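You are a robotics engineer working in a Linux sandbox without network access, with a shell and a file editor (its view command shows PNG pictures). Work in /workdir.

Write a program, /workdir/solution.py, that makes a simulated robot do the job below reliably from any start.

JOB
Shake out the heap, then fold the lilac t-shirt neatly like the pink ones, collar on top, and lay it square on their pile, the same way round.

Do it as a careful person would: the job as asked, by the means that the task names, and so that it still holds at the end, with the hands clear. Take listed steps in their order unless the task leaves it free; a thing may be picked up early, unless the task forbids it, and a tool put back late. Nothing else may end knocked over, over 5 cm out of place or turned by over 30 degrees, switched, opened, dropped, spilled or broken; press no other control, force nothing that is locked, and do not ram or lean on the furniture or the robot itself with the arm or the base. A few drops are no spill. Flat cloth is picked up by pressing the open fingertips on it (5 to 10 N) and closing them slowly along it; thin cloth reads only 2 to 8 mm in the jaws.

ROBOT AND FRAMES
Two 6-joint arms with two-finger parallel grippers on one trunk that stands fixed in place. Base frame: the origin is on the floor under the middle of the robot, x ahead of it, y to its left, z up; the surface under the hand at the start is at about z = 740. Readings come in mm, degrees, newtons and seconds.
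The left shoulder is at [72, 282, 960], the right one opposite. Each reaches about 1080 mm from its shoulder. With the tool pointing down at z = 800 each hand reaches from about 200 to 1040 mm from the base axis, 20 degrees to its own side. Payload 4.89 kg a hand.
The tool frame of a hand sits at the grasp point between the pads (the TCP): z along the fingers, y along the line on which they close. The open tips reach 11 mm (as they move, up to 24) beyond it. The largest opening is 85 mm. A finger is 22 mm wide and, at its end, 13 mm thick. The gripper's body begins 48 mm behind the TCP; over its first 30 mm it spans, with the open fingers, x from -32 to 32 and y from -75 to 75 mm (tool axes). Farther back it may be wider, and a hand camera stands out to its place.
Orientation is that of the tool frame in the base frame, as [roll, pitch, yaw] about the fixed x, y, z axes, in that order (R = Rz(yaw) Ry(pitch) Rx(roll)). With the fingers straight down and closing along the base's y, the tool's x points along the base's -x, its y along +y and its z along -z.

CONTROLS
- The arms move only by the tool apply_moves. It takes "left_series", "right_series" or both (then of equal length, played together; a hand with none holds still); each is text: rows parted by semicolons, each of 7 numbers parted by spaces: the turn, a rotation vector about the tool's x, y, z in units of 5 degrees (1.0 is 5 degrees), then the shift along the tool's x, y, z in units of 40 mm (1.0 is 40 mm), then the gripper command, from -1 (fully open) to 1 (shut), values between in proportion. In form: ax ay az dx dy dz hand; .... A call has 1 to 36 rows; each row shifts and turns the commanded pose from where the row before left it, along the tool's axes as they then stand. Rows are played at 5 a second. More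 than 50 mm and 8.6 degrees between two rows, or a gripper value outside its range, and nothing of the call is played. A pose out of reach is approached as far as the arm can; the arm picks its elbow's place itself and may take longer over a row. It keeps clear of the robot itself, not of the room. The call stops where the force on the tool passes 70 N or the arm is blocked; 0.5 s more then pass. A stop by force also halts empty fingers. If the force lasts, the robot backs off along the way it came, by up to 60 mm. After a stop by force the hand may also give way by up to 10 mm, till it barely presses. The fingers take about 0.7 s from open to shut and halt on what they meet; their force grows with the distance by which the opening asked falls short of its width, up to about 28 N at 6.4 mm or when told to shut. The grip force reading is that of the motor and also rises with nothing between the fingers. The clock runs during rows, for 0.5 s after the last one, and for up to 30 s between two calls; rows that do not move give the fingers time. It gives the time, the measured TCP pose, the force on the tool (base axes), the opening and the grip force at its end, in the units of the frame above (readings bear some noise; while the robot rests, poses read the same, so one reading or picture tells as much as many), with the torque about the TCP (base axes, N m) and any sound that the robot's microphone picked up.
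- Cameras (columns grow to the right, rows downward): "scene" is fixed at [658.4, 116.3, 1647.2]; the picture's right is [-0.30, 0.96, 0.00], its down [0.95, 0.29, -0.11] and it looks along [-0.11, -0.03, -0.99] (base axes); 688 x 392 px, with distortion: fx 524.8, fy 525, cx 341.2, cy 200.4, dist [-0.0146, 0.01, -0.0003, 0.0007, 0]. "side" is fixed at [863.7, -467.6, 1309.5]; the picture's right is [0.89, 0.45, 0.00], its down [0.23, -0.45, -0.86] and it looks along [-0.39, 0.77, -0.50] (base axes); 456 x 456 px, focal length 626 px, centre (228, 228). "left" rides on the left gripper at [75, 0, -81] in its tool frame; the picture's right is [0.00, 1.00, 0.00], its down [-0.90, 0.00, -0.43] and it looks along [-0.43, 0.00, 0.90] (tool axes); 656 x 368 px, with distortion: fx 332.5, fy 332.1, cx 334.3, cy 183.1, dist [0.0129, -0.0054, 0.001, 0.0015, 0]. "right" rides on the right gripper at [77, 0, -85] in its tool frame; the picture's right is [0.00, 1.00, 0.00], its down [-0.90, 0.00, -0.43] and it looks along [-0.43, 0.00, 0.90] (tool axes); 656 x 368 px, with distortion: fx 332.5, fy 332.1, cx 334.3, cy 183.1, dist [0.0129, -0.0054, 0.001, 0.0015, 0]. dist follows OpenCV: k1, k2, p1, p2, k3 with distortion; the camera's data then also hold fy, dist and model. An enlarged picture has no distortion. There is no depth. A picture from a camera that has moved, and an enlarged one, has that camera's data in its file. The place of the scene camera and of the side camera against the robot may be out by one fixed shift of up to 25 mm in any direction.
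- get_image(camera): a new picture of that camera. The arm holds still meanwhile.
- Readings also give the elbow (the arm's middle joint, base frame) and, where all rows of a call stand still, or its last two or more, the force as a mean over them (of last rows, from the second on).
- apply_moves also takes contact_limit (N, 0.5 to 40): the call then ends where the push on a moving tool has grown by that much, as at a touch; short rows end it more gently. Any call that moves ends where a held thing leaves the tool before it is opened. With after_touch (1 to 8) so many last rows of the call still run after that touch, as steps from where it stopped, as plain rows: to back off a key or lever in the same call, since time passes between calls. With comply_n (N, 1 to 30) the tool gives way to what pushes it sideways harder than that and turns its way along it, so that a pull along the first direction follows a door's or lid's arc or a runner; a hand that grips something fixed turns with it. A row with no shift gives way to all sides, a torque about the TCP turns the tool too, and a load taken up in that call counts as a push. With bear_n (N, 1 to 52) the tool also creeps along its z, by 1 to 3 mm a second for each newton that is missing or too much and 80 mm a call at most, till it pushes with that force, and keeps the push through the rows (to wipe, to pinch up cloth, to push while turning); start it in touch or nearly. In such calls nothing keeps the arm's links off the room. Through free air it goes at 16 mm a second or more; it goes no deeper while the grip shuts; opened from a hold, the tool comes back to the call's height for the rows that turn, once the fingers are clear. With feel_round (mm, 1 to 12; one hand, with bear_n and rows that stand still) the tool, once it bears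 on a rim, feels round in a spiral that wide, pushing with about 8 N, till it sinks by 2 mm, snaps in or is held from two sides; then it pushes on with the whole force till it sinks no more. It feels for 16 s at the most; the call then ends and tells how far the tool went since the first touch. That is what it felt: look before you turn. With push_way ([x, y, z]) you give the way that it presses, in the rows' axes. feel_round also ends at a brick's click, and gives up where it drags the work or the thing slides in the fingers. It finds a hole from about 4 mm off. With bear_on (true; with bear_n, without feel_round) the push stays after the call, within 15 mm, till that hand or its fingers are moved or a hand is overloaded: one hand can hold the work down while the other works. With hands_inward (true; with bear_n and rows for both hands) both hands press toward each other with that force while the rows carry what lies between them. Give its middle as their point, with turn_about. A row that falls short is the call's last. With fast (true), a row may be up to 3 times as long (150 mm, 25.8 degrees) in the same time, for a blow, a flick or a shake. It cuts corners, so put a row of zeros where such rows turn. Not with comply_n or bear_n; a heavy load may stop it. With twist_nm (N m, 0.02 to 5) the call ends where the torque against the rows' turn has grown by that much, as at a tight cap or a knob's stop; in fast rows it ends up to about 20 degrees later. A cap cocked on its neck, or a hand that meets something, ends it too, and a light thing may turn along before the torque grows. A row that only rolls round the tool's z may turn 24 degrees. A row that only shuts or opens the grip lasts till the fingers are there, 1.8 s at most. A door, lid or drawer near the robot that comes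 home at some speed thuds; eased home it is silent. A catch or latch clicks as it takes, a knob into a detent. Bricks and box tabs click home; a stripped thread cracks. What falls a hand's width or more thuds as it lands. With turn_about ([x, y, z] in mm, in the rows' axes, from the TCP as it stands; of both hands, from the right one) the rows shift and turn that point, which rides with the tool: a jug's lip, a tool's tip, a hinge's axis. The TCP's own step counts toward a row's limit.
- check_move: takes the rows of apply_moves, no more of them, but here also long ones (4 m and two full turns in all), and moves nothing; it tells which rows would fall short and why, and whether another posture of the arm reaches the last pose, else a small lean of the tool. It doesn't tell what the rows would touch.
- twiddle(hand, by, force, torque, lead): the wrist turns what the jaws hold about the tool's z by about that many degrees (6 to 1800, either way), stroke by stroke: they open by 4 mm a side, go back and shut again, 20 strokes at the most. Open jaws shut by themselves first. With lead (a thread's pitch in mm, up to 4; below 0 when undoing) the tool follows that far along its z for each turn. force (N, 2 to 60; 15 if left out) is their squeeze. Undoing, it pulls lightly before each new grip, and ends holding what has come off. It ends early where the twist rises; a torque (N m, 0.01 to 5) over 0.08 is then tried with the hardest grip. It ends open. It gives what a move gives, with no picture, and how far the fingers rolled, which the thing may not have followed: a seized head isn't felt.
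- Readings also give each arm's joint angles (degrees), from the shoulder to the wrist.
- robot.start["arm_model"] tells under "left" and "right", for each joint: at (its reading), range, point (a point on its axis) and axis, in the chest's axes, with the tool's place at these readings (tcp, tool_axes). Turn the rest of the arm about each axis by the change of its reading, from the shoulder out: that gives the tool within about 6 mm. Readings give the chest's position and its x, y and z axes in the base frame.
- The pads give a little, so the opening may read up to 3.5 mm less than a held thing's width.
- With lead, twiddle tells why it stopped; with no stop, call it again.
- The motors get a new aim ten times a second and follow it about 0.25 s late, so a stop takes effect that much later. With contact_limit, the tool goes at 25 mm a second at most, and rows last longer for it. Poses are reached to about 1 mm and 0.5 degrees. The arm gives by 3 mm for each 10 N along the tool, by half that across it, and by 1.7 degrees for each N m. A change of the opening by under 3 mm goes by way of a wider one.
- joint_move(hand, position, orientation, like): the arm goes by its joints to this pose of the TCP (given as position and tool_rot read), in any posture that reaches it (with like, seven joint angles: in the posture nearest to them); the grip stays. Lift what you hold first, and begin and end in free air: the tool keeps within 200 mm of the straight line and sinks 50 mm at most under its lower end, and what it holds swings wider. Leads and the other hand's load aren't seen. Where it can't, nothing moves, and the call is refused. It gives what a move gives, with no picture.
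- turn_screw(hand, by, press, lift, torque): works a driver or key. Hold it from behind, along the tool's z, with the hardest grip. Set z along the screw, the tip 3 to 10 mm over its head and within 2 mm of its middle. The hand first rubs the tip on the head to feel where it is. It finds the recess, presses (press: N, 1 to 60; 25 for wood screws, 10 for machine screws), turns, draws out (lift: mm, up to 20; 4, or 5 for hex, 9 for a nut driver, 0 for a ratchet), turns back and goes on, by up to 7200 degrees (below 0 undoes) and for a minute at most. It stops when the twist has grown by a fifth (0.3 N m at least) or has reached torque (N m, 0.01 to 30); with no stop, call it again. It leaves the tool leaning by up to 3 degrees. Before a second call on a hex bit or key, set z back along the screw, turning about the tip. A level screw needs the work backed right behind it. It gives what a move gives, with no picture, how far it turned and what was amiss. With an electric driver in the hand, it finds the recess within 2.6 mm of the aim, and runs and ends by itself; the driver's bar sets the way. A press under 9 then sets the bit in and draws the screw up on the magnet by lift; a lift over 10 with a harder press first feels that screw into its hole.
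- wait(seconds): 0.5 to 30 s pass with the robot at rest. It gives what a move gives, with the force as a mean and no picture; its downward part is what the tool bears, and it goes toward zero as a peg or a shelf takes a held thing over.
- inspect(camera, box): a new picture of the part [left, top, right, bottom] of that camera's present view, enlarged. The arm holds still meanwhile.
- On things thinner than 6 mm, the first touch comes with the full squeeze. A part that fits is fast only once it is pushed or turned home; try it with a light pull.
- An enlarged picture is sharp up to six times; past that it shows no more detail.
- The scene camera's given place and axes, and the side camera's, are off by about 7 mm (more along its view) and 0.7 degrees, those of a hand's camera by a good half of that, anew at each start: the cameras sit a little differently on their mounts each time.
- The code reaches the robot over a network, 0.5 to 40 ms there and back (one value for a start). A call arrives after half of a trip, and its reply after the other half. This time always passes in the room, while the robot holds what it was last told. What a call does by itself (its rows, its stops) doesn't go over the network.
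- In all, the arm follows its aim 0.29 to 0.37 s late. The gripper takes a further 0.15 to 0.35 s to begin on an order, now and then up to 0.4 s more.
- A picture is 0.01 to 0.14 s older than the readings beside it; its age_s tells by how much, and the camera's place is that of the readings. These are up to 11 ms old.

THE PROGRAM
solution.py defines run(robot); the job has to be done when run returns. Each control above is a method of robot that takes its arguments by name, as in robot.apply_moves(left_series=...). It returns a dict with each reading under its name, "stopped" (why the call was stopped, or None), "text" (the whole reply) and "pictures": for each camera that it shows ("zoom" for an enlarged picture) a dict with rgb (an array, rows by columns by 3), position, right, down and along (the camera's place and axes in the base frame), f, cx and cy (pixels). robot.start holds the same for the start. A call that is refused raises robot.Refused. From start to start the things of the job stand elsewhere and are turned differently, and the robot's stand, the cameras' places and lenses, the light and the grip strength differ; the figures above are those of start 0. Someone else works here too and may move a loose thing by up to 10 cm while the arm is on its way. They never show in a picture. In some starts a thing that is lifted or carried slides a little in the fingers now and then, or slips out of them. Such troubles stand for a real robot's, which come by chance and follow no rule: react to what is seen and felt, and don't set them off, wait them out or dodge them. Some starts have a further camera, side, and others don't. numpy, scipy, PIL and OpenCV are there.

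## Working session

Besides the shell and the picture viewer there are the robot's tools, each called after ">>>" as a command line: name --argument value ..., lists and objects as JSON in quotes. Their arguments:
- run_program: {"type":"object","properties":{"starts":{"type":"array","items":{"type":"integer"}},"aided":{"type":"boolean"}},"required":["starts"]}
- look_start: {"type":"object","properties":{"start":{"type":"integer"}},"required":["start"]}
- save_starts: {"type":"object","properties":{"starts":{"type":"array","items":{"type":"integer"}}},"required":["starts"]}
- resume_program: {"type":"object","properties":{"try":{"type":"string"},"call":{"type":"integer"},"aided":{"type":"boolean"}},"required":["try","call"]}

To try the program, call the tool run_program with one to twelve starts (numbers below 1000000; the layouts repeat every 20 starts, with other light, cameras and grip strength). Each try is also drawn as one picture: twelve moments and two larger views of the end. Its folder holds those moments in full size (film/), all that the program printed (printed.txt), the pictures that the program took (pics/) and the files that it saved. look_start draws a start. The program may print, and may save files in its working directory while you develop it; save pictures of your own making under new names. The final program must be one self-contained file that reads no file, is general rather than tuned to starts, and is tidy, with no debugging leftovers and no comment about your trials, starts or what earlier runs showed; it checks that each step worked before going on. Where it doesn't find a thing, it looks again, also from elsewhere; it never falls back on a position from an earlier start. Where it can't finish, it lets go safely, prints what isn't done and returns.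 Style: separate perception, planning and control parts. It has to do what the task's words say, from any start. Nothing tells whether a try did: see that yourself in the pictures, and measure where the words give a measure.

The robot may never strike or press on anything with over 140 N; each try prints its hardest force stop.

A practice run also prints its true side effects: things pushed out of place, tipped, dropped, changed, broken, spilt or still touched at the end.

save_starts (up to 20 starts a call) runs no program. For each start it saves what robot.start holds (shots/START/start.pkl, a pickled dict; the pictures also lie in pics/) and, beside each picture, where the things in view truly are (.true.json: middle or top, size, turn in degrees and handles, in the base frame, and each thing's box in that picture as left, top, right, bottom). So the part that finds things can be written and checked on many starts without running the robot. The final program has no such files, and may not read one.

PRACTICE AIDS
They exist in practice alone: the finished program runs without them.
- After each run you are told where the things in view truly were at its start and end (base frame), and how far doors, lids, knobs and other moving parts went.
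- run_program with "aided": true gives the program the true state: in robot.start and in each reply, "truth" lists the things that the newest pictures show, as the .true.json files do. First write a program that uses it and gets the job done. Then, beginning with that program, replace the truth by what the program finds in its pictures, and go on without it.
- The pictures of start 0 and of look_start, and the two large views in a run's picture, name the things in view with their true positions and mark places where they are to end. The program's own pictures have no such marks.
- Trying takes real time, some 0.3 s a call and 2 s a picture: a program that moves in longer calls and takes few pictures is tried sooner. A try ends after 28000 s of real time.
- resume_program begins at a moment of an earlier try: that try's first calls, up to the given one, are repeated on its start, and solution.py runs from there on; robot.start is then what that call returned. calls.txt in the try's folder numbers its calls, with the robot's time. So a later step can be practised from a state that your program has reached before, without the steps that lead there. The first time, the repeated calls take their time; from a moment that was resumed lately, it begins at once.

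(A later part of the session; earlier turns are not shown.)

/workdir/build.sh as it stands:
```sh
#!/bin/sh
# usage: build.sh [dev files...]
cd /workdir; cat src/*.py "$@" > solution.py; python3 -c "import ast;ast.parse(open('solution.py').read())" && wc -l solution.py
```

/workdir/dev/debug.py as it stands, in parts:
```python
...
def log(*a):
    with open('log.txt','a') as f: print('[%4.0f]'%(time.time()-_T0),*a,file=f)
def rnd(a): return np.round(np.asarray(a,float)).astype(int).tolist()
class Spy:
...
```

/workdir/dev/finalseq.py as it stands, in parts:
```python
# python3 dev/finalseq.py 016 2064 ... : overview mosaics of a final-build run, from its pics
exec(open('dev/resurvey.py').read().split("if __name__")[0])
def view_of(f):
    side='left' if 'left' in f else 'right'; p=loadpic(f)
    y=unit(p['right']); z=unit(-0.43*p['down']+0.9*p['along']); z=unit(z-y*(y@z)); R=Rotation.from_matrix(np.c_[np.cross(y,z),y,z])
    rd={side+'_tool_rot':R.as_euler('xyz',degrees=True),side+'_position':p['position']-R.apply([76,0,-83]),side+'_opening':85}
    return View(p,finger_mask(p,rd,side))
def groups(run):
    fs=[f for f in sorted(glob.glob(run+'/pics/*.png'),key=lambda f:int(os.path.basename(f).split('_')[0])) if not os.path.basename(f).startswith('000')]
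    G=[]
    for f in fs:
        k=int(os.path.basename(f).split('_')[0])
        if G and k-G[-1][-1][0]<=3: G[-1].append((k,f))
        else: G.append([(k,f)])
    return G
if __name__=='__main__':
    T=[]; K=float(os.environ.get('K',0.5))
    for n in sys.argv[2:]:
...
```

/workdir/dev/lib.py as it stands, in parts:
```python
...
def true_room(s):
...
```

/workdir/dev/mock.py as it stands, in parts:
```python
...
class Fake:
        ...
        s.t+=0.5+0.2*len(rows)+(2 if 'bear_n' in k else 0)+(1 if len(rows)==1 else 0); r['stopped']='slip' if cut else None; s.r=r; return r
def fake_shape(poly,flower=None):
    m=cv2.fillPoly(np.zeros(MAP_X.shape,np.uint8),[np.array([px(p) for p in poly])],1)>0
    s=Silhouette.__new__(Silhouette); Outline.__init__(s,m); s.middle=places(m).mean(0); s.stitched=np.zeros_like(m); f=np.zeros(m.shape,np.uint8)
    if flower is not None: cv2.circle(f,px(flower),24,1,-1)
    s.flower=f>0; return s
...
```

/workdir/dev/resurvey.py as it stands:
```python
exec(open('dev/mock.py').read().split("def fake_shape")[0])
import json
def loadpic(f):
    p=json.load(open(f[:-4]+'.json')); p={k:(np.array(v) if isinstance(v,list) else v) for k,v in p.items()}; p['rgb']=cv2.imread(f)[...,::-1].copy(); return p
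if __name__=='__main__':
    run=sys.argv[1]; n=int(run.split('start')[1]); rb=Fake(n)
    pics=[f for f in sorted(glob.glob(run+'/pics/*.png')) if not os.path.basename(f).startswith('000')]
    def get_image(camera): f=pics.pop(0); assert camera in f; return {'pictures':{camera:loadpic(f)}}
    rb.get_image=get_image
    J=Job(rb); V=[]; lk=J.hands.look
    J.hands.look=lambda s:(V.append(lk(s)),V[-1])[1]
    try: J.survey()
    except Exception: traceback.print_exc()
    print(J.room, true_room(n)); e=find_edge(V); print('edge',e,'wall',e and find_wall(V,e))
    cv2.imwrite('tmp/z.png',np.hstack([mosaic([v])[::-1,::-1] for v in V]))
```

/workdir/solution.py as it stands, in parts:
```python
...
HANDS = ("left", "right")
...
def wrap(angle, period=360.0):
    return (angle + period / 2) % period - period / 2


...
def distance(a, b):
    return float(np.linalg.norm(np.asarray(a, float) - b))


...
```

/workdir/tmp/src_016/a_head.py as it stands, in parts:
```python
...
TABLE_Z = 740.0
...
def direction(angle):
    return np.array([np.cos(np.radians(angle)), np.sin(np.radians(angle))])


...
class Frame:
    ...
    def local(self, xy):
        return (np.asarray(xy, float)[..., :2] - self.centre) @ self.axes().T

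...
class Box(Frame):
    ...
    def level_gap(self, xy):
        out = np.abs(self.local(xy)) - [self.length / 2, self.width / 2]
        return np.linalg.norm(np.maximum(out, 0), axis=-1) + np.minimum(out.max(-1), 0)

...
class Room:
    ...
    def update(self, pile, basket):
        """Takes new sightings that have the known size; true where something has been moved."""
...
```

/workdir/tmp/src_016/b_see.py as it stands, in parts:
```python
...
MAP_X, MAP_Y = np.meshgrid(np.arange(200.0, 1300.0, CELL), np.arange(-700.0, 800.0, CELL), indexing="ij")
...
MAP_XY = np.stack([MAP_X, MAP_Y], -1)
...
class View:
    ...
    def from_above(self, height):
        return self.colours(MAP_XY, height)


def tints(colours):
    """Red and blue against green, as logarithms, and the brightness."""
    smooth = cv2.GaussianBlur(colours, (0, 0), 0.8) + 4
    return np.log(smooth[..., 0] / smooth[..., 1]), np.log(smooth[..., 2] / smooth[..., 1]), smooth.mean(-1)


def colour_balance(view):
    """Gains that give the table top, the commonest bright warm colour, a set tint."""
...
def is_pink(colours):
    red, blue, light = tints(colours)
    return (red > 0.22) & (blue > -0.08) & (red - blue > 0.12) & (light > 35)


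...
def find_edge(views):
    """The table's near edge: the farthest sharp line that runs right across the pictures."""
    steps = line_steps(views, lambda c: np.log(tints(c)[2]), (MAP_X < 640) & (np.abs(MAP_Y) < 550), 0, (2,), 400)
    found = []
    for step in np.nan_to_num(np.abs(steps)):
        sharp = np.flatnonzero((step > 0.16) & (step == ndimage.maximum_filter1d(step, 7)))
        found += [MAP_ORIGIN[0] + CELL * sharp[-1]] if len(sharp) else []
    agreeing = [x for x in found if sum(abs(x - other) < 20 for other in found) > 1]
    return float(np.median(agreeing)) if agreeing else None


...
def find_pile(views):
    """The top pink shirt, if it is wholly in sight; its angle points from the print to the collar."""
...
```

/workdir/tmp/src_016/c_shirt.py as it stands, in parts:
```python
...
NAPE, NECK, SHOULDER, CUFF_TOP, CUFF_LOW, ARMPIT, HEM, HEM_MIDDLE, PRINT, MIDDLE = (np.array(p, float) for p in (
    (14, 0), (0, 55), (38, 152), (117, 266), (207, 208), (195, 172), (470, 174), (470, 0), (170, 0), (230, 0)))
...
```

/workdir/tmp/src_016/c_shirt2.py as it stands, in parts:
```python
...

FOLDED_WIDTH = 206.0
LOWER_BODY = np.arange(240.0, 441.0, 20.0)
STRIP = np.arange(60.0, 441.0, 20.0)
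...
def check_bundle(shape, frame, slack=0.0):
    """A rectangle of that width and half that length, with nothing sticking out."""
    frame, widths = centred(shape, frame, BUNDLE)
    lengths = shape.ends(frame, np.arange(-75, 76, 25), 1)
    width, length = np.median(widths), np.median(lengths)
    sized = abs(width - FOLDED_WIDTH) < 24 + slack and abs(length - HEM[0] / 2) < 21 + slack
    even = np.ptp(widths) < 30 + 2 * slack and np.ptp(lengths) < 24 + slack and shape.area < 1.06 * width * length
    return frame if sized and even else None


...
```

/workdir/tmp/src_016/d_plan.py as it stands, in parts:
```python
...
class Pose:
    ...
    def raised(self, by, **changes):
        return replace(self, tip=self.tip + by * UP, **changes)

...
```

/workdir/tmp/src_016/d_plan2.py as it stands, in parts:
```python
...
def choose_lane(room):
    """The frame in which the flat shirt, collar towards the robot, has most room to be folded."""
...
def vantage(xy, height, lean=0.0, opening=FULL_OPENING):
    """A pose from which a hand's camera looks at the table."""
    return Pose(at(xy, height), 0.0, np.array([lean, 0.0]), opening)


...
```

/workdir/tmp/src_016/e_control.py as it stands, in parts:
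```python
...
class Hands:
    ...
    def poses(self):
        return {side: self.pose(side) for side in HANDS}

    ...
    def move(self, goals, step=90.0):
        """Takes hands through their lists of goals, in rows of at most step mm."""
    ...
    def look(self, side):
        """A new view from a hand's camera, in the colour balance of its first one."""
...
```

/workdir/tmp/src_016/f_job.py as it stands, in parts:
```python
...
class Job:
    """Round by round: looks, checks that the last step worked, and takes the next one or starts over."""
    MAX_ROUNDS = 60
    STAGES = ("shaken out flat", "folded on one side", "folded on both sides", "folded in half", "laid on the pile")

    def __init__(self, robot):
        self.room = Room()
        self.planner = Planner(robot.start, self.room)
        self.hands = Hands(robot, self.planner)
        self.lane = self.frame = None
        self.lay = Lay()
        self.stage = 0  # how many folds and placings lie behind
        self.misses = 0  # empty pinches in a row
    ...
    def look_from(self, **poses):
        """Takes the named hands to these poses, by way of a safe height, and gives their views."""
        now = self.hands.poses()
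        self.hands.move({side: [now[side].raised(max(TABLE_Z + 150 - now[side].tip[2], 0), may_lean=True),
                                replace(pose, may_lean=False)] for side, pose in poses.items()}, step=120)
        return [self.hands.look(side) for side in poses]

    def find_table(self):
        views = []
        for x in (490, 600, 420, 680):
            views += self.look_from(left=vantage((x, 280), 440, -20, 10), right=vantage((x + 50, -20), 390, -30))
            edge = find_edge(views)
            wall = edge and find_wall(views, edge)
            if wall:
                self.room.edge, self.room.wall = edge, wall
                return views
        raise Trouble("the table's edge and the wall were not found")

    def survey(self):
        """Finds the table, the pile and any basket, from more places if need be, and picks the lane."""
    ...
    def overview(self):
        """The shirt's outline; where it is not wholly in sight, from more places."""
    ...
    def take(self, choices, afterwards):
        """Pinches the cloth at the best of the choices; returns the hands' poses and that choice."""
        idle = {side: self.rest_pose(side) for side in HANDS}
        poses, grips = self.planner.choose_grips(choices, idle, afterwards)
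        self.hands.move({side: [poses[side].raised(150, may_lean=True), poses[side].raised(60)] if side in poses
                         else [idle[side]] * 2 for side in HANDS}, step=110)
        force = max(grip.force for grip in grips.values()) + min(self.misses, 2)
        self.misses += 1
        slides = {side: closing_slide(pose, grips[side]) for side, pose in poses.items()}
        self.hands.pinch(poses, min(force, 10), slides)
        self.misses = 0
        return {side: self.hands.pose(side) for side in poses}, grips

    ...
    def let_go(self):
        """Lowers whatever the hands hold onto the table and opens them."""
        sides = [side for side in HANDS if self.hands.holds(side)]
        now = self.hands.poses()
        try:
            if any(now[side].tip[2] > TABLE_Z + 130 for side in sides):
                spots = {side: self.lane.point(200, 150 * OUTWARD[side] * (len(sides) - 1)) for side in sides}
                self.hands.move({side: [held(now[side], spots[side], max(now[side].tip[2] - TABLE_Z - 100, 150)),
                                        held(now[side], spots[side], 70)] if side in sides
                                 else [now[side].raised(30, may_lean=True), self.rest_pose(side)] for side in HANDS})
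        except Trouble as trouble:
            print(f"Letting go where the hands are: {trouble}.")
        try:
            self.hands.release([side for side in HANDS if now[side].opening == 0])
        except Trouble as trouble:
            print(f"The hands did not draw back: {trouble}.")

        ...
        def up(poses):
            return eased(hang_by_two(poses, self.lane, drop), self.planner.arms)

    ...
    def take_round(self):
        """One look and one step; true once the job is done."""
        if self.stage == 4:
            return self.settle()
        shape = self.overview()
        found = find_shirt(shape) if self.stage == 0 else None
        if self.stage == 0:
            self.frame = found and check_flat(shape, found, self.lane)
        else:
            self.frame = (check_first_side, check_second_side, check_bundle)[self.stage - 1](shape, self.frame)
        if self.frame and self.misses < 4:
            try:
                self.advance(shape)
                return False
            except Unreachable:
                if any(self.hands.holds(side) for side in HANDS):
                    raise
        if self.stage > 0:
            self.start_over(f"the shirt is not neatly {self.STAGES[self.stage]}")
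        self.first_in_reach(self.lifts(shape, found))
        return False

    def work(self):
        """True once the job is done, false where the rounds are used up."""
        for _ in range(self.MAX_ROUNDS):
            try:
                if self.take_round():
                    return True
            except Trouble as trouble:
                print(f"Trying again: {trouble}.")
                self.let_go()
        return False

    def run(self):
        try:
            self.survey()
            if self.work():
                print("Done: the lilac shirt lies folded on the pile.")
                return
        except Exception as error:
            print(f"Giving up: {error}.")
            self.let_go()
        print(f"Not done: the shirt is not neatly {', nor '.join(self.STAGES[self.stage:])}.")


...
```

View /workdir/tmp/zoom.png

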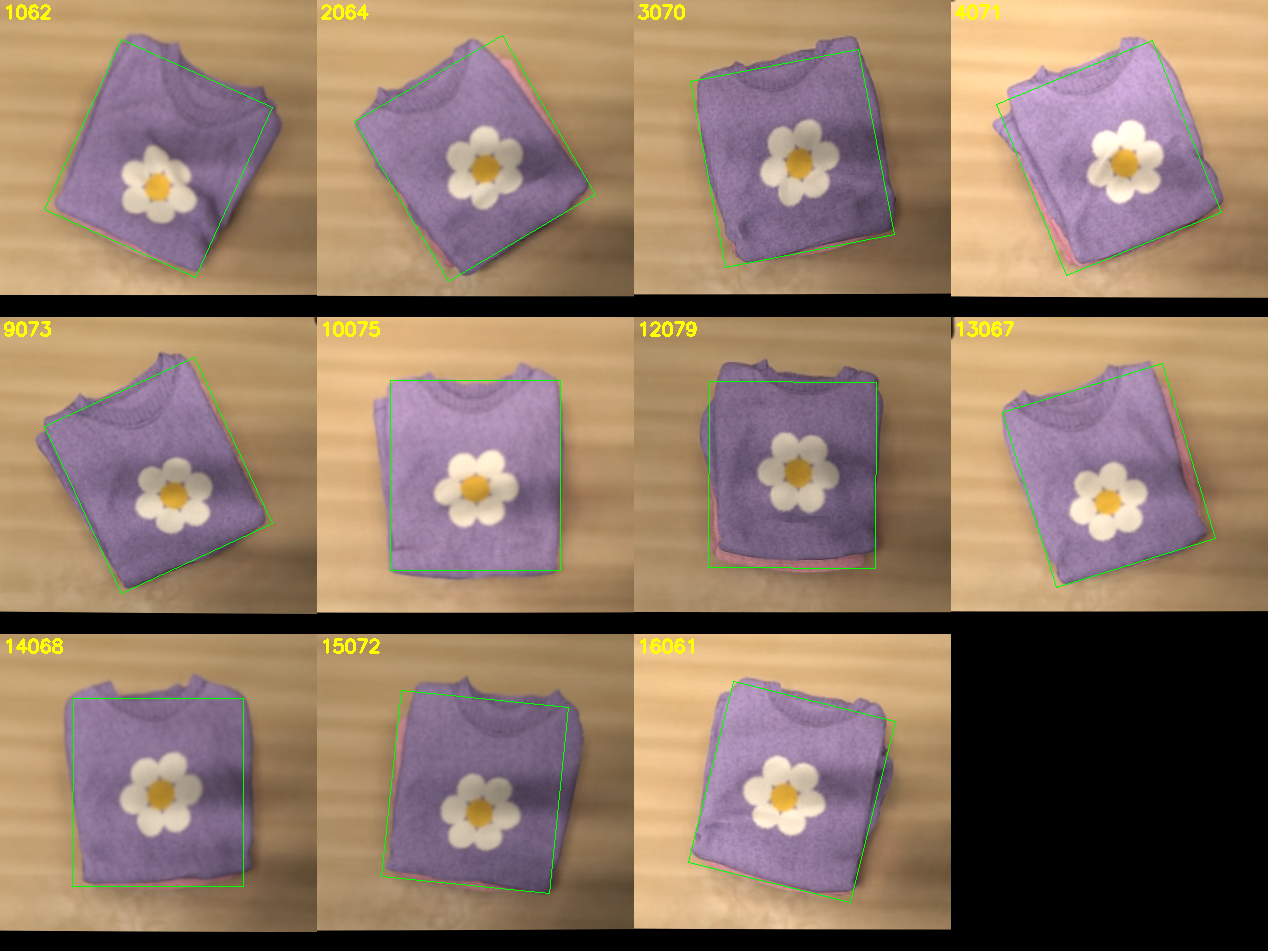

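```bash
cd /workdir && python3 - <<'E'
def sub(path,old,new):
    s=open(path).read(); assert s.count(old)==1,(path,old,s.count(old)); open(path,'w').write(s.replace(old,new))
A,B,C,C2,D,D2,E_,F=['src/'+n+'.py' for n in ('a_head','b_see','c_shirt','c_shirt2','d_plan','d_plan2','e_control','f_job')]
sub(B,"sum(abs(x - other) < 20 for other in found) > 1","sum(abs(x - other) < 40 for other in found) > 1")
sub(C2,"FOLDED_WIDTH = 206.0\n","FOLDED_WIDTH, FOLDED_LENGTH = 206.0, 230.0\n")
sub(C2,"abs(length - HEM[0] / 2) < 21 + slack","abs(length - FOLDED_LENGTH) < 24 + slack")
sub(C2,"A rectangle of that width and half that length, with nothing sticking out.","A rectangle of about the pink shirts' size, with nothing sticking out.")
sub(F,'''        """Takes the named hands to these poses, by way of a safe height, and gives their views."""
        now = self.hands.poses()
        self.hands.move({side: [now[side].raised(max(TABLE_Z + 150 - now[side].tip[2], 0), may_lean=True),
                                replace(pose, may_lean=False)] for side, pose in poses.items()}, step=120)
        return [self.hands.look(side) for side in poses]
''','''        """Takes the named hands to these poses, leaning otherwise only if they must, and gives their views."""
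        now = self.hands.poses()

        def go(may_lean):
            self.hands.move({side: [now[side].raised(max(TABLE_Z + 150 - now[side].tip[2], 0)),
                                    replace(pose, may_lean=may_lean)] for side, pose in poses.items()}, step=120)
        try:
            go(False)
        except Unreachable:
            go(True)
        return [self.hands.look(side) for side in poses]
''')
sub(F,'''        for x in (490, 600, 420, 680):
            views += self.look_from(left=vantage((x, 280), 440, -20, 10), right=vantage((x + 50, -20), 390, -30))
''','''        for x, y, height, lean in ((490, 280, 440, -20), (420, 240, 400, -20), (580, 290, 400, -14), (500, 200, 330, -20)):
            views += self.look_from(left=vantage((x, y), height, lean, 10),
                                    right=vantage((x + 50, y - 300), height - 50, lean - 10))
''')
sub(F,'''    MAX_ROUNDS = 60
''','''    MAX_ROUNDS = 60
    MAX_FAILURES = 12
''')
sub(F,'''        """One look and one step; true once the job is done."""
''','''        """One look and one step; true once the job is done."""
        if not self.lane:
            self.survey()
''')
sub(F,'''        """True once the job is done, false where the rounds are used up."""
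        for _ in range(self.MAX_ROUNDS):
            try:
                if self.take_round():
                    return True
            except Trouble as trouble:
                print(f"Trying again: {trouble}.")
                self.let_go()
        return False
''','''        """True once the job is done; false where the rounds are used up or too many fail in a row."""
        failures = 0
        for _ in range(self.MAX_ROUNDS):
            try:
                if self.take_round():
                    return True
                failures = 0
            except Trouble as trouble:
                print(f"A step failed: {trouble}.")
                self.let_go()
                failures += 1
                if failures == self.MAX_FAILURES:
                    break
        return False
''')
sub(F,'''            self.survey()
            if self.work():''','''            if self.work():''')
sub(F,"poses[side].raised(150, may_lean=True)","poses[side].raised(150, may_lean=True)")
sub(F,"now[side].raised(30, may_lean=True)","now[side].raised(30)")
E
awk 'length>120{print FILENAME":"FNR": "length}' src/*.py
cat > dev/vant.py <<'E'
# every fallback viewpoint, in the mock
exec(open('dev/mock.py').read().split("def fake_shape")[0])
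def attempt(J,f,tag,bad):
    mv=J.hands.move; tries=[]
    def m(*a,**k):
        try: return mv(*a,**k)
        except Unreachable: tries.append(1); raise
    J.hands.move=m
    try: f()
    except Trouble as e: bad.append(f'{tag}:{e}'[:40])
    if tries: bad.append(f'{tag}:lean*{len(tries)}')
    J.hands.move=mv
import __main__
for n in map(int,sys.argv[1:]):
    rb=Fake(n); J=Job(rb); J.hands.look=lambda s:None; bad=[]; room=true_room(n); rng=np.random.default_rng(n)
    find_edge=lambda v:None; attempt(J,J.find_table,'table',bad)
    J.room.edge,J.room.wall=room.edge,room.wall; J.find_table=lambda:[]
    find_basket=lambda v,r:None; find_pile=lambda v:None; pink_patch=lambda v:(np.zeros((2,2),bool),0)
    attempt(J,J.survey,'survey',bad)
    for k in range(4):
        J.room.__dict__.update(room.__dict__); J.room.pile=replace(room.pile,centre=room.pile.centre+100*direction(90*k+rng.uniform(0,90))); J.lane=choose_lane(J.room)
        wholly_seen=lambda v,h:False; Silhouette=lambda v,h:None
        attempt(J,J.overview,f'ov{k}',bad); J.stage=4; J.start_over=lambda r:None; pile_shift=lambda v,p:np.zeros(2); attempt(J,J.settle,f'settle{k}',bad); J.stage=0
    print(n,bad,flush=True)
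E
export OMP_NUM_THREADS=1; (python3 dev/vant.py 0 1 2 3 4 5 6 7 8 9 > tmp/o1 2>&1 & python3 dev/vant.py 10 11 12 13 14 15 16 17 18 19 > tmp/o2 2>&1; wait); cat tmp/o1 tmp/o2
```

```text
src/f_job.py:50: 123
0 ["table:the table's edge and the wall were", 'survey:the pink pile was not found', 'ov0:lean*1', 'ov1:lean*1', 'ov2:lean*1']
1 ["table:the table's edge and the wall were", 'survey:the pink pile was not found']
2 ["table:the table's edge and the wall were", 'survey:the pink pile was not found']
3 ["table:the table's edge and the wall were", 'survey:the pink pile was not found']
4 ["table:the table's edge and the wall were", 'survey:the pink pile was not found', 'ov0:lean*1']
5 ["table:the table's edge and the wall were", 'survey:the pink pile was not found']
6 ["table:the table's edge and the wall were", 'survey:the pink pile was not found']
7 ["table:the table's edge and the wall were", 'survey:the pink pile was not found', 'ov0:lean*1', 'ov1:lean*1']
8 ["table:the table's edge and the wall were", 'survey:the pink pile was not found', 'ov0:lean*1', 'ov1:lean*1']
9 ["table:the table's edge and the wall were", 'survey:the pink pile was not found']
10 ["table:the table's edge and the wall were", 'survey:the pink pile was not found', 'ov0:lean*1', 'ov1:lean*1']
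11 ["table:the table's edge and the wall were", 'survey:the pink pile was not found']
12 ["table:the table's edge and the wall were", 'survey:the pink pile was not found']
13 ["table:the table's edge and the wall were", 'survey:the pink pile was not found']
14 ["table:the table's edge and the wall were", 'survey:the pink pile was not found']
15 ["table:the table's edge and the wall were", 'survey:the pink pile was not found', 'ov0:lean*1', 'ov1:lean*1']
16 ["table:the table's edge and the wall were", 'survey:the pink pile was not found']
17 ["table:the table's edge and the wall were", 'survey:the pink pile was not found']
18 ["table:the table's edge and the wall were", 'survey:the pink pile was not found']
19 ["table:the table's edge and the wall were", 'survey:the pink pile was not found']
```

```bash
cd /workdir && python3 - <<'E'
def sub(path,old,new):
    s=open(path).read(); assert s.count(old)==1,(path,old,s.count(old)); open(path,'w').write(s.replace(old,new))
sub('src/f_job.py','''    def find_table(self):
        views = []
        for x, y, height, lean in ((490, 280, 440, -20), (420, 240, 400, -20), (580, 290, 400, -14), (500, 200, 330, -20)):
''','''    def find_table(self):
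        """Looks back along the table for its edge and the wall, from more places if need be."""
        views = []
        for x, y, height, lean in ((490, 280, 440, -20), (420, 240, 400, -20),
                                   (580, 290, 400, -14), (500, 200, 330, -20)):
''')
E
cat > dev/surv.py <<'E'

def run(robot):
    rb=Spy(robot); J=Job(rb); _J.append(J); J.survey(); n=rb.n; s=J.overview(); r=J.room
    log('RESULT',dict(calls=n,all=rb.n,edge=r.edge,wall=r.wall,pile=[*rnd(r.pile.centre),round(r.pile.angle-90),round(r.pile.length),round(r.pile.width)],basket=r.basket and rnd([*r.basket.centre,r.basket.length,r.basket.width]),heap=rnd(s.middle),area=s.area))
E
cat > dev/survsum.py <<'E'
exec(open('dev/lib.py').read())
R=[]
for run in sorted(sum((glob.glob(f'runs/{b}_*') for b in sys.argv[1:]),[])):
    n=int(run.split('start')[1]); L=[l for l in open(run+'/log.txt') if 'RESULT' in l]
    if not L: print(run,'NO RESULT'); continue
    d=eval(L[0].split('RESULT')[1]); t=true_room(n%20)
    row=[d['calls'],d['all'],d['edge']-round(t.edge/50)*50,d['wall']-t.wall,*(np.array(d['pile'][:2])-t.pile.centre),wrap(d['pile'][2]+90-t.pile.angle),*d['pile'][3:],distance(d['basket'][:2],t.basket.centre) if d['basket'] else 999,d['area']/1000]
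    R.append(row)
    if row[0]>9 or row[1]>17 or abs(row[2])>10 or abs(row[3])>20 or np.hypot(row[4],row[5])>18 or abs(row[6]+2)>3 or row[9]>60: print(run[5:],rnd(row))
R=np.array(R); np.set_printoptions(suppress=True,linewidth=200); print(len(R),'calls all edge wall px py ang len wid basket area'); print(R.min(0).round()); print(R.mean(0).round(1)); print(R.max(0).round())
E
grep -q 'def rnd' dev/lib.py || echo "def rnd(a): return np.round(np.asarray(a,float)).astype(int).tolist()" >> dev/lib.py
./build.sh dev/debug.py dev/wrap.py dev/surv.py
```

```text
1781 solution.py
```

>>> run_program --starts '[11077,200001,210002,220003,230004,240005,250006,260007,270008,280009,290010,300011]'

```text
start 11077: the program ran to its end; ended at 8 s after 16 calls; force stops 0; side effects: none; picture: runs/018_start11077/film.png
truly, at the start (base frame, mm): lilac t-shirt middle [609.0, 102.0, 772.0]; folded pink t-shirt middle [620.0, -298.0, 771.0], turned -88.0 degrees; folded pink t-shirt middle [629.0, -293.0, 750.0], turned -91.0 degrees; white laundry basket middle [884.0, 407.0, 790.0], turned 177.0 degrees
truly, at the end (base frame, mm): lilac t-shirt middle [609.0, 102.0, 772.0]

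start 200001: the program ran to its end; ended at 9 s after 16 calls; force stops 0; side effects: none; picture: runs/018_start200001/film.png
truly, at the start (base frame, mm): lilac t-shirt middle [646.0, 194.0, 772.0]; folded pink t-shirt middle [653.0, -238.0, 771.0], turned -102.0 degrees; folded pink t-shirt middle [662.0, -241.0, 750.0], turned -104.0 degrees; white laundry basket middle [865.0, 520.0, 790.0], turned 172.0 degrees
truly, at the end (base frame, mm): lilac t-shirt middle [646.0, 194.0, 772.0]

start 210002: the program ran to its end; ended at 9 s after 16 calls; force stops 0; side effects: none; picture: runs/018_start210002/film.png
truly, at the start (base frame, mm): lilac t-shirt middle [642.0, 86.0, 772.0]; folded pink t-shirt middle [665.0, -301.0, 771.0], turned -112.0 degrees; folded pink t-shirt middle [675.0, -297.0, 750.0], turned -115.0 degrees; white laundry basket middle [780.0, 418.0, 790.0], turned 178.0 degrees
truly, at the end (base frame, mm): lilac t-shirt middle [642.0, 86.0, 772.0]

start 220003: the program ran to its end; ended at 8 s after 16 calls; force stops 0; side effects: none; picture: runs/018_start220003/film.png
truly, at the start (base frame, mm): lilac t-shirt middle [581.0, 131.0, 772.0]; folded pink t-shirt middle [557.0, -250.0, 771.0], turned -84.0 degrees; folded pink t-shirt middle [569.0, -241.0, 750.0], turned -86.0 degrees; white laundry basket middle [840.0, 473.0, 790.0], turned -170.0 degrees
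truly, at the end (base frame, mm): lilac t-shirt middle [581.0, 131.0, 772.0]

start 230004: the program ran to its end; ended at 8 s after 16 calls; force stops 0; side effects: none; picture: runs/018_start230004/film.png
truly, at the start (base frame, mm): lilac t-shirt middle [671.0, 151.0, 770.0]; folded pink t-shirt middle [684.0, -287.0, 771.0], turned -58.0 degrees; white laundry basket middle [848.0, 452.0, 790.0], turned 155.0 degrees; folded pink t-shirt middle [689.0, -278.0, 750.0], turned -60.0 degrees
truly, at the end (base frame, mm): lilac t-shirt middle [671.0, 151.0, 770.0]

start 240005: the program ran to its end; ended at 9 s after 16 calls; force stops 0; side effects: none; picture: runs/018_start240005/film.png
truly, at the start (base frame, mm): lilac t-shirt middle [611.0, 109.0, 772.0]; folded pink t-shirt middle [623.0, -353.0, 771.0], turned -84.0 degrees; folded pink t-shirt middle [635.0, -344.0, 750.0], turned -87.0 degrees
truly, at the end (base frame, mm): lilac t-shirt middle [611.0, 109.0, 772.0]

start 250006: the program ran to its end; ended at 8 s after 16 calls; force stops 0; side effects: none; picture: runs/018_start250006/film.png
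truly, at the start (base frame, mm): lilac t-shirt middle [674.0, 95.0, 770.0]; white laundry basket middle [850.0, 428.0, 790.0], turned -169.0 degrees; folded pink t-shirt middle [689.0, -319.0, 771.0], turned -85.0 degrees; folded pink t-shirt middle [701.0, -311.0, 750.0], turned -87.0 degrees
truly, at the end (base frame, mm): lilac t-shirt middle [674.0, 95.0, 770.0]

start 260007: the program ran to its end; ended at 9 s after 16 calls; force stops 0; side effects: none; picture: runs/018_start260007/film.png
truly, at the start (base frame, mm): lilac t-shirt middle [671.0, 198.0, 770.0]; folded pink t-shirt middle [682.0, -243.0, 771.0], turned -72.0 degrees; white laundry basket middle [887.0, 501.0, 790.0], turned -169.0 degrees; folded pink t-shirt middle [692.0, -230.0, 750.0], turned -75.0 degrees
truly, at the end (base frame, mm): lilac t-shirt middle [671.0, 198.0, 770.0]

start 270008: the program ran to its end; ended at 8 s after 16 calls; force stops 0; side effects: none; picture: runs/018_start270008/film.png
truly, at the start (base frame, mm): lilac t-shirt middle [747.0, 149.0, 772.0]; folded pink t-shirt middle [750.0, -311.0, 771.0], turned -85.0 degrees; folded pink t-shirt middle [763.0, -303.0, 750.0], turned -88.0 degrees; white laundry basket middle [912.0, 451.0, 790.0], turned -167.0 degrees
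truly, at the end (base frame, mm): lilac t-shirt middle [747.0, 149.0, 772.0]

start 280009: the program ran to its end; ended at 8 s after 16 calls; force stops 0; side effects: none; picture: runs/018_start280009/film.png
truly, at the start (base frame, mm): lilac t-shirt middle [577.0, 193.0, 770.0]; folded pink t-shirt middle [605.0, -225.0, 771.0], turned -77.0 degrees; folded pink t-shirt middle [616.0, -213.0, 750.0], turned -80.0 degrees; white laundry basket middle [788.0, 486.0, 790.0], turned 171.0 degrees
truly, at the end (base frame, mm): lilac t-shirt middle [577.0, 193.0, 770.0]

start 290010: the program ran to its end; ended at 8 s after 16 calls; force stops 0; side effects: none; picture: runs/018_start290010/film.png
truly, at the start (base frame, mm): lilac t-shirt middle [747.0, 150.0, 772.0]; folded pink t-shirt middle [779.0, -282.0, 771.0], turned -76.0 degrees; folded pink t-shirt middle [789.0, -269.0, 750.0], turned -78.0 degrees
truly, at the end (base frame, mm): lilac t-shirt middle [747.0, 150.0, 772.0]

start 300011: the program ran to its end; ended at 10 s after 16 calls; force stops 0; side effects: none; picture: runs/018_start300011/film.png
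truly, at the start (base frame, mm): lilac t-shirt middle [522.0, 204.0, 770.0]; folded pink t-shirt middle [496.0, -193.0, 771.0], turned -65.0 degrees; folded pink t-shirt middle [503.0, -185.0, 750.0], turned -68.0 degrees; white laundry basket middle [738.0, 486.0, 790.0], turned -166.0 degrees
truly, at the end (base frame, mm): lilac t-shirt middle [522.0, 204.0, 770.0]
```

>>> run_program --starts '[310012,320013,330014,340015,350016,360017,370018,380019,390000,400102,410105,420112]'

```text
start 310012: the program ran to its end; ended at 8 s after 16 calls; force stops 0; side effects: none; picture: runs/019_start310012/film.png
truly, at the start (base frame, mm): lilac t-shirt middle [638.0, 116.0, 772.0]; folded pink t-shirt middle [626.0, -347.0, 771.0], turned -95.0 degrees; folded pink t-shirt middle [635.0, -348.0, 750.0], turned -97.0 degrees; white laundry basket middle [785.0, 409.0, 790.0], turned 180.0 degrees
truly, at the end (base frame, mm): lilac t-shirt middle [638.0, 116.0, 772.0]

start 320013: the program ran to its end; ended at 8 s after 16 calls; force stops 0; side effects: none; picture: runs/019_start320013/film.png
truly, at the start (base frame, mm): lilac t-shirt middle [625.0, 94.0, 770.0]; white laundry basket middle [815.0, 447.0, 790.0], turned 177.0 degrees; folded pink t-shirt middle [615.0, -298.0, 771.0], turned -63.0 degrees; folded pink t-shirt middle [622.0, -290.0, 750.0], turned -66.0 degrees
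truly, at the end (base frame, mm): lilac t-shirt middle [625.0, 94.0, 770.0]

start 330014: the program ran to its end; ended at 10 s after 16 calls; force stops 0; side effects: none; picture: runs/019_start330014/film.png
truly, at the start (base frame, mm): lilac t-shirt middle [575.0, 206.0, 770.0]; folded pink t-shirt middle [628.0, -253.0, 771.0], turned -88.0 degrees; folded pink t-shirt middle [637.0, -248.0, 750.0], turned -90.0 degrees; white laundry basket middle [728.0, 526.0, 790.0], turned 171.0 degrees
truly, at the end (base frame, mm): lilac t-shirt middle [575.0, 206.0, 770.0]

start 340015: the program ran to its end; ended at 10 s after 16 calls; force stops 0; side effects: none; picture: runs/019_start340015/film.png
truly, at the start (base frame, mm): lilac t-shirt middle [713.0, 112.0, 772.0]; folded pink t-shirt middle [674.0, -329.0, 771.0], turned -88.0 degrees; folded pink t-shirt middle [682.0, -324.0, 750.0], turned -91.0 degrees
truly, at the end (base frame, mm): lilac t-shirt middle [713.0, 112.0, 772.0]

start 350016: the program ran to its end; ended at 10 s after 16 calls; force stops 0; side effects: none; picture: runs/019_start350016/film.png
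truly, at the start (base frame, mm): lilac t-shirt middle [692.0, 137.0, 772.0]; folded pink t-shirt middle [674.0, -252.0, 771.0], turned -82.0 degrees; folded pink t-shirt middle [686.0, -241.0, 750.0], turned -85.0 degrees; white laundry basket middle [898.0, 431.0, 790.0], turned -163.0 degrees
truly, at the end (base frame, mm): lilac t-shirt middle [692.0, 137.0, 772.0]

start 360017: the program ran to its end; ended at 9 s after 16 calls; force stops 0; side effects: none; picture: runs/019_start360017/film.png
truly, at the start (base frame, mm): lilac t-shirt middle [609.0, 102.0, 772.0]; folded pink t-shirt middle [620.0, -298.0, 771.0], turned -88.0 degrees; folded pink t-shirt middle [629.0, -293.0, 750.0], turned -91.0 degrees; white laundry basket middle [884.0, 407.0, 790.0], turned 177.0 degrees
truly, at the end (base frame, mm): lilac t-shirt middle [609.0, 102.0, 772.0]

start 370018: the program ran to its end; ended at 9 s after 16 calls; force stops 0; side effects: none; picture: runs/019_start370018/film.png
truly, at the start (base frame, mm): lilac t-shirt middle [642.0, 137.0, 772.0]; folded pink t-shirt middle [632.0, -275.0, 771.0], turned -87.0 degrees; folded pink t-shirt middle [642.0, -269.0, 750.0], turned -90.0 degrees
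truly, at the end (base frame, mm): lilac t-shirt middle [642.0, 137.0, 772.0]

start 380019: the program ran to its end; ended at 10 s after 16 calls; force stops 0; side effects: none; picture: runs/019_start380019/film.png
truly, at the start (base frame, mm): lilac t-shirt middle [673.0, 154.0, 770.0]; folded pink t-shirt middle [691.0, -235.0, 771.0], turned -92.0 degrees; folded pink t-shirt middle [700.0, -234.0, 750.0], turned -94.0 degrees; white laundry basket middle [913.0, 486.0, 790.0], turned 171.0 degrees
truly, at the end (base frame, mm): lilac t-shirt middle [673.0, 154.0, 770.0]

start 390000: the program ran to its end; ended at 9 s after 16 calls; force stops 0; side effects: none; picture: runs/019_start390000/film.png
truly, at the start (base frame, mm): lilac t-shirt middle [716.0, 115.0, 772.0]; folded pink t-shirt middle [703.0, -290.0, 771.0], turned -96.0 degrees; folded pink t-shirt middle [712.0, -292.0, 750.0], turned -98.0 degrees
truly, at the end (base frame, mm): lilac t-shirt middle [716.0, 115.0, 772.0]

start 400102: the program ran to its end; ended at 8 s after 16 calls; force stops 0; side effects: none; picture: runs/019_start400102/film.png
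truly, at the start (base frame, mm): lilac t-shirt middle [642.0, 86.0, 772.0]; folded pink t-shirt middle [665.0, -301.0, 771.0], turned -112.0 degrees; folded pink t-shirt middle [675.0, -297.0, 750.0], turned -115.0 degrees; white laundry basket middle [780.0, 418.0, 790.0], turned 178.0 degrees
truly, at the end (base frame, mm): lilac t-shirt middle [642.0, 86.0, 772.0]

start 410105: the program ran to its end; ended at 10 s after 16 calls; force stops 0; side effects: none; picture: runs/019_start410105/film.png
truly, at the start (base frame, mm): lilac t-shirt middle [611.0, 109.0, 772.0]; white laundry basket middle [784.0, 412.0, 790.0], turned 170.0 degrees; folded pink t-shirt middle [623.0, -353.0, 771.0], turned -84.0 degrees; folded pink t-shirt middle [635.0, -344.0, 750.0], turned -87.0 degrees
truly, at the end (base frame, mm): lilac t-shirt middle [611.0, 109.0, 772.0]

start 420112: the program ran to its end; ended at 11 s after 16 calls; force stops 0; side effects: none; picture: runs/019_start420112/film.png
truly, at the start (base frame, mm): lilac t-shirt middle [638.0, 116.0, 772.0]; folded pink t-shirt middle [626.0, -347.0, 771.0], turned -95.0 degrees; folded pink t-shirt middle [635.0, -348.0, 750.0], turned -97.0 degrees; white laundry basket middle [785.0, 409.0, 790.0], turned 180.0 degrees
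truly, at the end (base frame, mm): lilac t-shirt middle [638.0, 116.0, 772.0]
```

>>> run_program --starts '[430223,440224,450226,460227,470228,480229,490230,500231,510233,520234,530235,540236]'

```text
start 430223: the program ran to its end; ended at 8 s after 16 calls; force stops 0; side effects: none; picture: runs/020_start430223/film.png
truly, at the start (base frame, mm): lilac t-shirt middle [581.0, 131.0, 772.0]; folded pink t-shirt middle [557.0, -250.0, 771.0], turned -84.0 degrees; folded pink t-shirt middle [569.0, -241.0, 750.0], turned -86.0 degrees; white laundry basket middle [840.0, 473.0, 790.0], turned -170.0 degrees
truly, at the end (base frame, mm): lilac t-shirt middle [581.0, 131.0, 772.0]

start 440224: the program ran to its end; ended at 10 s after 16 calls; force stops 0; side effects: none; picture: runs/020_start440224/film.png
truly, at the start (base frame, mm): lilac t-shirt middle [671.0, 151.0, 770.0]; white laundry basket middle [848.0, 452.0, 790.0], turned 155.0 degrees; folded pink t-shirt middle [684.0, -286.0, 771.0], turned -58.0 degrees; folded pink t-shirt middle [689.0, -278.0, 750.0], turned -60.0 degrees
truly, at the end (base frame, mm): lilac t-shirt middle [671.0, 151.0, 770.0]

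start 450226: the program ran to its end; ended at 9 s after 16 calls; force stops 0; side effects: none; picture: runs/020_start450226/film.png
truly, at the start (base frame, mm): lilac t-shirt middle [674.0, 95.0, 770.0]; folded pink t-shirt middle [688.0, -320.0, 771.0], turned -85.0 degrees; folded pink t-shirt middle [701.0, -311.0, 750.0], turned -88.0 degrees
truly, at the end (base frame, mm): lilac t-shirt middle [674.0, 95.0, 770.0]

start 460227: the program ran to its end; ended at 9 s after 16 calls; force stops 0; side effects: none; picture: runs/020_start460227/film.png
truly, at the start (base frame, mm): lilac t-shirt middle [672.0, 198.0, 770.0]; folded pink t-shirt middle [682.0, -244.0, 771.0], turned -72.0 degrees; folded pink t-shirt middle [692.0, -230.0, 750.0], turned -75.0 degrees
truly, at the end (base frame, mm): lilac t-shirt middle [672.0, 198.0, 770.0]

start 470228: the program ran to its end; ended at 9 s after 16 calls; force stops 0; side effects: none; picture: runs/020_start470228/film.png
truly, at the start (base frame, mm): lilac t-shirt middle [747.0, 149.0, 772.0]; folded pink t-shirt middle [750.0, -311.0, 771.0], turned -85.0 degrees; white laundry basket middle [912.0, 451.0, 790.0], turned -167.0 degrees; folded pink t-shirt middle [763.0, -303.0, 750.0], turned -88.0 degrees
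truly, at the end (base frame, mm): lilac t-shirt middle [747.0, 149.0, 772.0]

start 480229: the program ran to its end; ended at 9 s after 16 calls; force stops 0; side effects: none; picture: runs/020_start480229/film.png
truly, at the start (base frame, mm): lilac t-shirt middle [577.0, 194.0, 770.0]; white laundry basket middle [788.0, 487.0, 790.0], turned 171.0 degrees; folded pink t-shirt middle [605.0, -225.0, 771.0], turned -77.0 degrees; folded pink t-shirt middle [616.0, -212.0, 750.0], turned -80.0 degrees
truly, at the end (base frame, mm): lilac t-shirt middle [577.0, 194.0, 770.0]

start 490230: the program ran to its end; ended at 9 s after 16 calls; force stops 0; side effects: none; picture: runs/020_start490230/film.png
truly, at the start (base frame, mm): lilac t-shirt middle [747.0, 150.0, 772.0]; folded pink t-shirt middle [779.0, -282.0, 771.0], turned -76.0 degrees; folded pink t-shirt middle [789.0, -269.0, 750.0], turned -78.0 degrees
truly, at the end (base frame, mm): lilac t-shirt middle [747.0, 150.0, 772.0]

start 500231: the program ran to its end; ended at 9 s after 16 calls; force stops 0; side effects: none; picture: runs/020_start500231/film.png
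truly, at the start (base frame, mm): lilac t-shirt middle [522.0, 204.0, 770.0]; folded pink t-shirt middle [496.0, -193.0, 771.0], turned -65.0 degrees; folded pink t-shirt middle [503.0, -185.0, 750.0], turned -68.0 degrees; white laundry basket middle [738.0, 486.0, 790.0], turned -166.0 degrees
truly, at the end (base frame, mm): lilac t-shirt middle [522.0, 204.0, 770.0]

start 510233: the program ran to its end; ended at 10 s after 16 calls; force stops 0; side effects: none; picture: runs/020_start510233/film.png
truly, at the start (base frame, mm): lilac t-shirt middle [625.0, 94.0, 770.0]; folded pink t-shirt middle [615.0, -298.0, 771.0], turned -64.0 degrees; folded pink t-shirt middle [622.0, -290.0, 750.0], turned -66.0 degrees; white laundry basket middle [815.0, 447.0, 790.0], turned 177.0 degrees
truly, at the end (base frame, mm): lilac t-shirt middle [625.0, 94.0, 770.0]

start 520234: the program ran to its end; ended at 9 s after 16 calls; force stops 0; side effects: none; picture: runs/020_start520234/film.png
truly, at the start (base frame, mm): lilac t-shirt middle [575.0, 206.0, 770.0]; folded pink t-shirt middle [628.0, -253.0, 771.0], turned -88.0 degrees; folded pink t-shirt middle [637.0, -248.0, 750.0], turned -90.0 degrees; white laundry basket middle [728.0, 526.0, 790.0], turned 171.0 degrees
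truly, at the end (base frame, mm): lilac t-shirt middle [575.0, 206.0, 770.0]

start 530235: the program ran to its end; ended at 9 s after 16 calls; force stops 0; side effects: none; picture: runs/020_start530235/film.png
truly, at the start (base frame, mm): lilac t-shirt middle [713.0, 112.0, 772.0]; folded pink t-shirt middle [674.0, -329.0, 771.0], turned -88.0 degrees; folded pink t-shirt middle [682.0, -324.0, 750.0], turned -91.0 degrees
truly, at the end (base frame, mm): lilac t-shirt middle [713.0, 112.0, 772.0]

start 540236: the program ran to its end; ended at 9 s after 16 calls; force stops 0; side effects: none; picture: runs/020_start540236/film.png
truly, at the start (base frame, mm): lilac t-shirt middle [692.0, 137.0, 772.0]; folded pink t-shirt middle [674.0, -252.0, 771.0], turned -82.0 degrees; folded pink t-shirt middle [686.0, -241.0, 750.0], turned -85.0 degrees; white laundry basket middle [898.0, 431.0, 790.0], turned -163.0 degrees
truly, at the end (base frame, mm): lilac t-shirt middle [692.0, 137.0, 772.0]
```

```bash
cd /workdir; python3 dev/survsum.py 017 018 019
```

```text
019_start310012 [8, 16, -6, -24, -16, 0, -1, 224, 202, 9, 33]
24 calls all edge wall px py ang len wid basket area
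[  8.  16.  -6. -24. -16.  -8.  -4. 220. 196.   4.  29.]
[  8.   16.   -2.2  -2.6  -5.7  -0.9  -1.8 222.8 200.9  15.9  31.6]
[  8.  16.   2.  17.   6.   7.   0. 227. 204.  47.  34.]
```

```bash
cd /workdir && ./build.sh; python3 dev/survsum.py 018 019 020; cat > dev/stress.py <<'E'
# survey perception under extra gain, cast, blur and grain
exec(open('dev/resurvey.py').read().split("if __name__")[0])
rng=np.random.default_rng(int(sys.argv[1])); bad=0; tot=0
runs=sorted(sum((glob.glob(f'runs/{b}_*') for b in sys.argv[2:]),[]))
for run in runs:
    n=int(run.split('start')[1])%20; t=true_room(n)
    pics=[f for f in sorted(glob.glob(run+'/pics/*.png')) if not os.path.basename(f).startswith('000')]
    cam={s:(np.exp(rng.uniform(-0.5,0.25))*np.exp(rng.uniform(-0.07,0.07,3)),rng.uniform(0.1,1.0),rng.uniform(0,4)) for s in HANDS}
    rb=Fake(n)
    def get_image(camera):
        f=pics.pop(0); assert camera in f; p=loadpic(f); g,b,s=cam[camera]
        p['rgb']=np.clip(cv2.GaussianBlur(p['rgb'].astype(np.float32),(0,0),b)*g+rng.normal(0,s,p['rgb'].shape),0,255).astype(np.uint8); return {'pictures':{camera:p}}
    rb.get_image=get_image; J=Job(rb); tot+=1
    try:
        J.survey(); assert len(pics)==4,'more looks'; s=J.overview(); r=J.room
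        row=[r.edge-round(t.edge/50)*50,r.wall-t.wall,distance(r.pile.centre,t.pile.centre),wrap(r.pile.angle-t.pile.angle),distance(r.basket.centre,t.basket.centre),s.area/1000]
        assert abs(row[0])<12 and abs(row[1])<28 and row[2]<22 and abs(row[3]+2)<4 and row[4]<70 and 27<row[5]<37,rnd(row)
    except Exception as e:
        bad+=1; print(run[5:],type(e).__name__,e,'edge',J.room.edge,'pile',bool(J.room.pile),'basket',bool(J.room.basket),{s:(np.round(c[0],2).tolist(),round(c[1],1),round(c[2],1)) for s,c in cam.items()},flush=True)
print(bad,'of',tot)
E
export OMP_NUM_THREADS=1; (python3 dev/stress.py 1 018 019 020 > tmp/o1 2>&1 & python3 dev/stress.py 2 018 019 020 > tmp/o2 2>&1; wait); cat tmp/o1 tmp/o2
```

```text
1672 solution.py
019_start310012 [8, 16, -6, -24, -16, 0, -1, 224, 202, 9, 33]
020_start480229 [8, 16, -3, 21, -13, 3, -3, 222, 202, 16, 32]
36 calls all edge wall px py ang len wid basket area
[  8.  16.  -8. -24. -16.  -8.  -4. 219. 196.   4.  29.]
[  8.   16.   -2.4  -2.   -5.8  -0.9  -1.8 222.6 201.   16.4  31.5]
[  8.  16.   2.  21.   6.   7.   0. 227. 204.  47.  34.]
018_start11077 AssertionError  edge 401.0 pile False basket True {'left': ([0.95, 0.85, 0.95], 0.4, 1.7), 'right': ([1.11, 1.14, 1.06], 0.8, 2.2)}
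020_start520234 IndexError pop from empty list edge 347.0 pile False basket True {'left': ([1.02, 0.97, 1.01], 0.9, 1.8), 'right': ([1.32, 1.24, 1.19], 0.1, 0.4)}
2 of 36
0 of 36
```

```bash
cd /workdir && cat > dev/pinkm.py <<'E'
exec(open('dev/finalseq.py').read().split("if __name__=='__main__':\n    T")[0])
R=[]
for run in sorted(sum((glob.glob(f'runs/{b}_*') for b in sys.argv[1:]),[])):
    fs=[f for g in groups(run) for k,f in g if 'right' in f]
    if len(fs)<2: continue
    bal=colour_balance(view_of(fs[0])); v=replace(view_of(fs[1]),balance=bal); p=find_pile([v])
    c,seen=v.from_above(39); raw=c/bal; red,blue,light=tints(c); L=p.local(MAP_XY)
    top=(L[...,0]>20)&(L[...,0]<70)&(np.abs(L[...,1])<80)|(np.abs(L[...,0])<90)&(np.abs(np.abs(L[...,1])-75)<10)
    d=np.linalg.norm(L-[-40,0],axis=-1); petal=(d<45)&~is_pink(c)&(blue>-0.3)
    wood=seen&(p.level_gap(MAP_XY)>30)&(p.level_gap(MAP_XY)<70)&(MAP_X>p.centre[0]-80)&(L[...,1]<0)
    R.append([int(run.split('start')[1]),np.percentile(raw[...,0][top],90),*np.percentile(red[top],[3,50]),*np.percentile(blue[top],[3,50]),np.percentile((red-blue)[top],3),np.median(red[petal]),np.median(blue[petal]),np.percentile(red[wood],97),np.percentile(blue[wood],97),*bal[::2]])
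R=np.array(R); R=R[np.argsort(R[:,2])]; np.set_printoptions(suppress=True,linewidth=200,precision=2)
print('start rawR90 red3 red50 blue3 blue50 r-b3 | petal red blue | wood red97 blue97 | balR balB'); print(R[:8]); print(R[-3:]); print(R.min(0)); print(np.median(R,0)); print(R.max(0))
E
python3 dev/pinkm.py 013 014 015 016 018 019 020
```

```text
start rawR90 red3 red50 blue3 blue50 r-b3 | petal red blue | wood red97 blue97 | balR balB
[[ 11077.      255.        0.22      0.32      0.02      0.02      0.2       0.05     -0.1       0.22     -0.29      0.99      1.  ]
 [  5505.      255.        0.24      0.32      0.02      0.02      0.22      0.09     -0.09      0.22     -0.31      1.07      0.92]
 [    54.      254.99      0.24      0.31      0.01      0.01      0.23      0.07     -0.06      0.22     -0.3       1.08      0.95]
 [520234.      255.        0.25      0.32      0.        0.01      0.25      0.03     -0.12      0.22     -0.31      1.01      0.92]
 [    58.      254.95      0.27      0.35      0.        0.01      0.26      0.08     -0.13      0.22     -0.31      1.02      0.89]
 [    40.      248.07      0.27      0.33      0.        0.01      0.27      0.07     -0.11      0.23     -0.29      1.        0.95]
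 [460227.      254.89      0.27      0.35      0.        0.01      0.26      0.1      -0.12      0.22     -0.31      1.1       0.94]
 [  4071.      249.73      0.29      0.35      0.02      0.03      0.27      0.09     -0.1       0.23     -0.29      1.06      0.95]]
[[470228.      185.58      0.35      0.36      0.03      0.04      0.31      0.09     -0.11      0.23     -0.31      1.12      0.89]
 [270008.      184.02      0.35      0.36      0.02      0.03      0.32      0.09     -0.12      0.24     -0.3       1.04      0.87]
 [ 10075.      211.26      0.35      0.36      0.        0.01      0.34      0.1      -0.13      0.23     -0.3       1.08      0.88]]
[ 40.   164.45   0.22   0.31  -0.     0.     0.2    0.03  -0.14   0.21  -0.32   0.99   0.84]
[10075.     210.01     0.34     0.35     0.01     0.02     0.32     0.09    -0.12     0.22    -0.31     1.06     0.91]
[540236.      255.        0.35      0.36      0.04      0.04      0.34      0.1      -0.06      0.24     -0.28      1.15      1.01]
```

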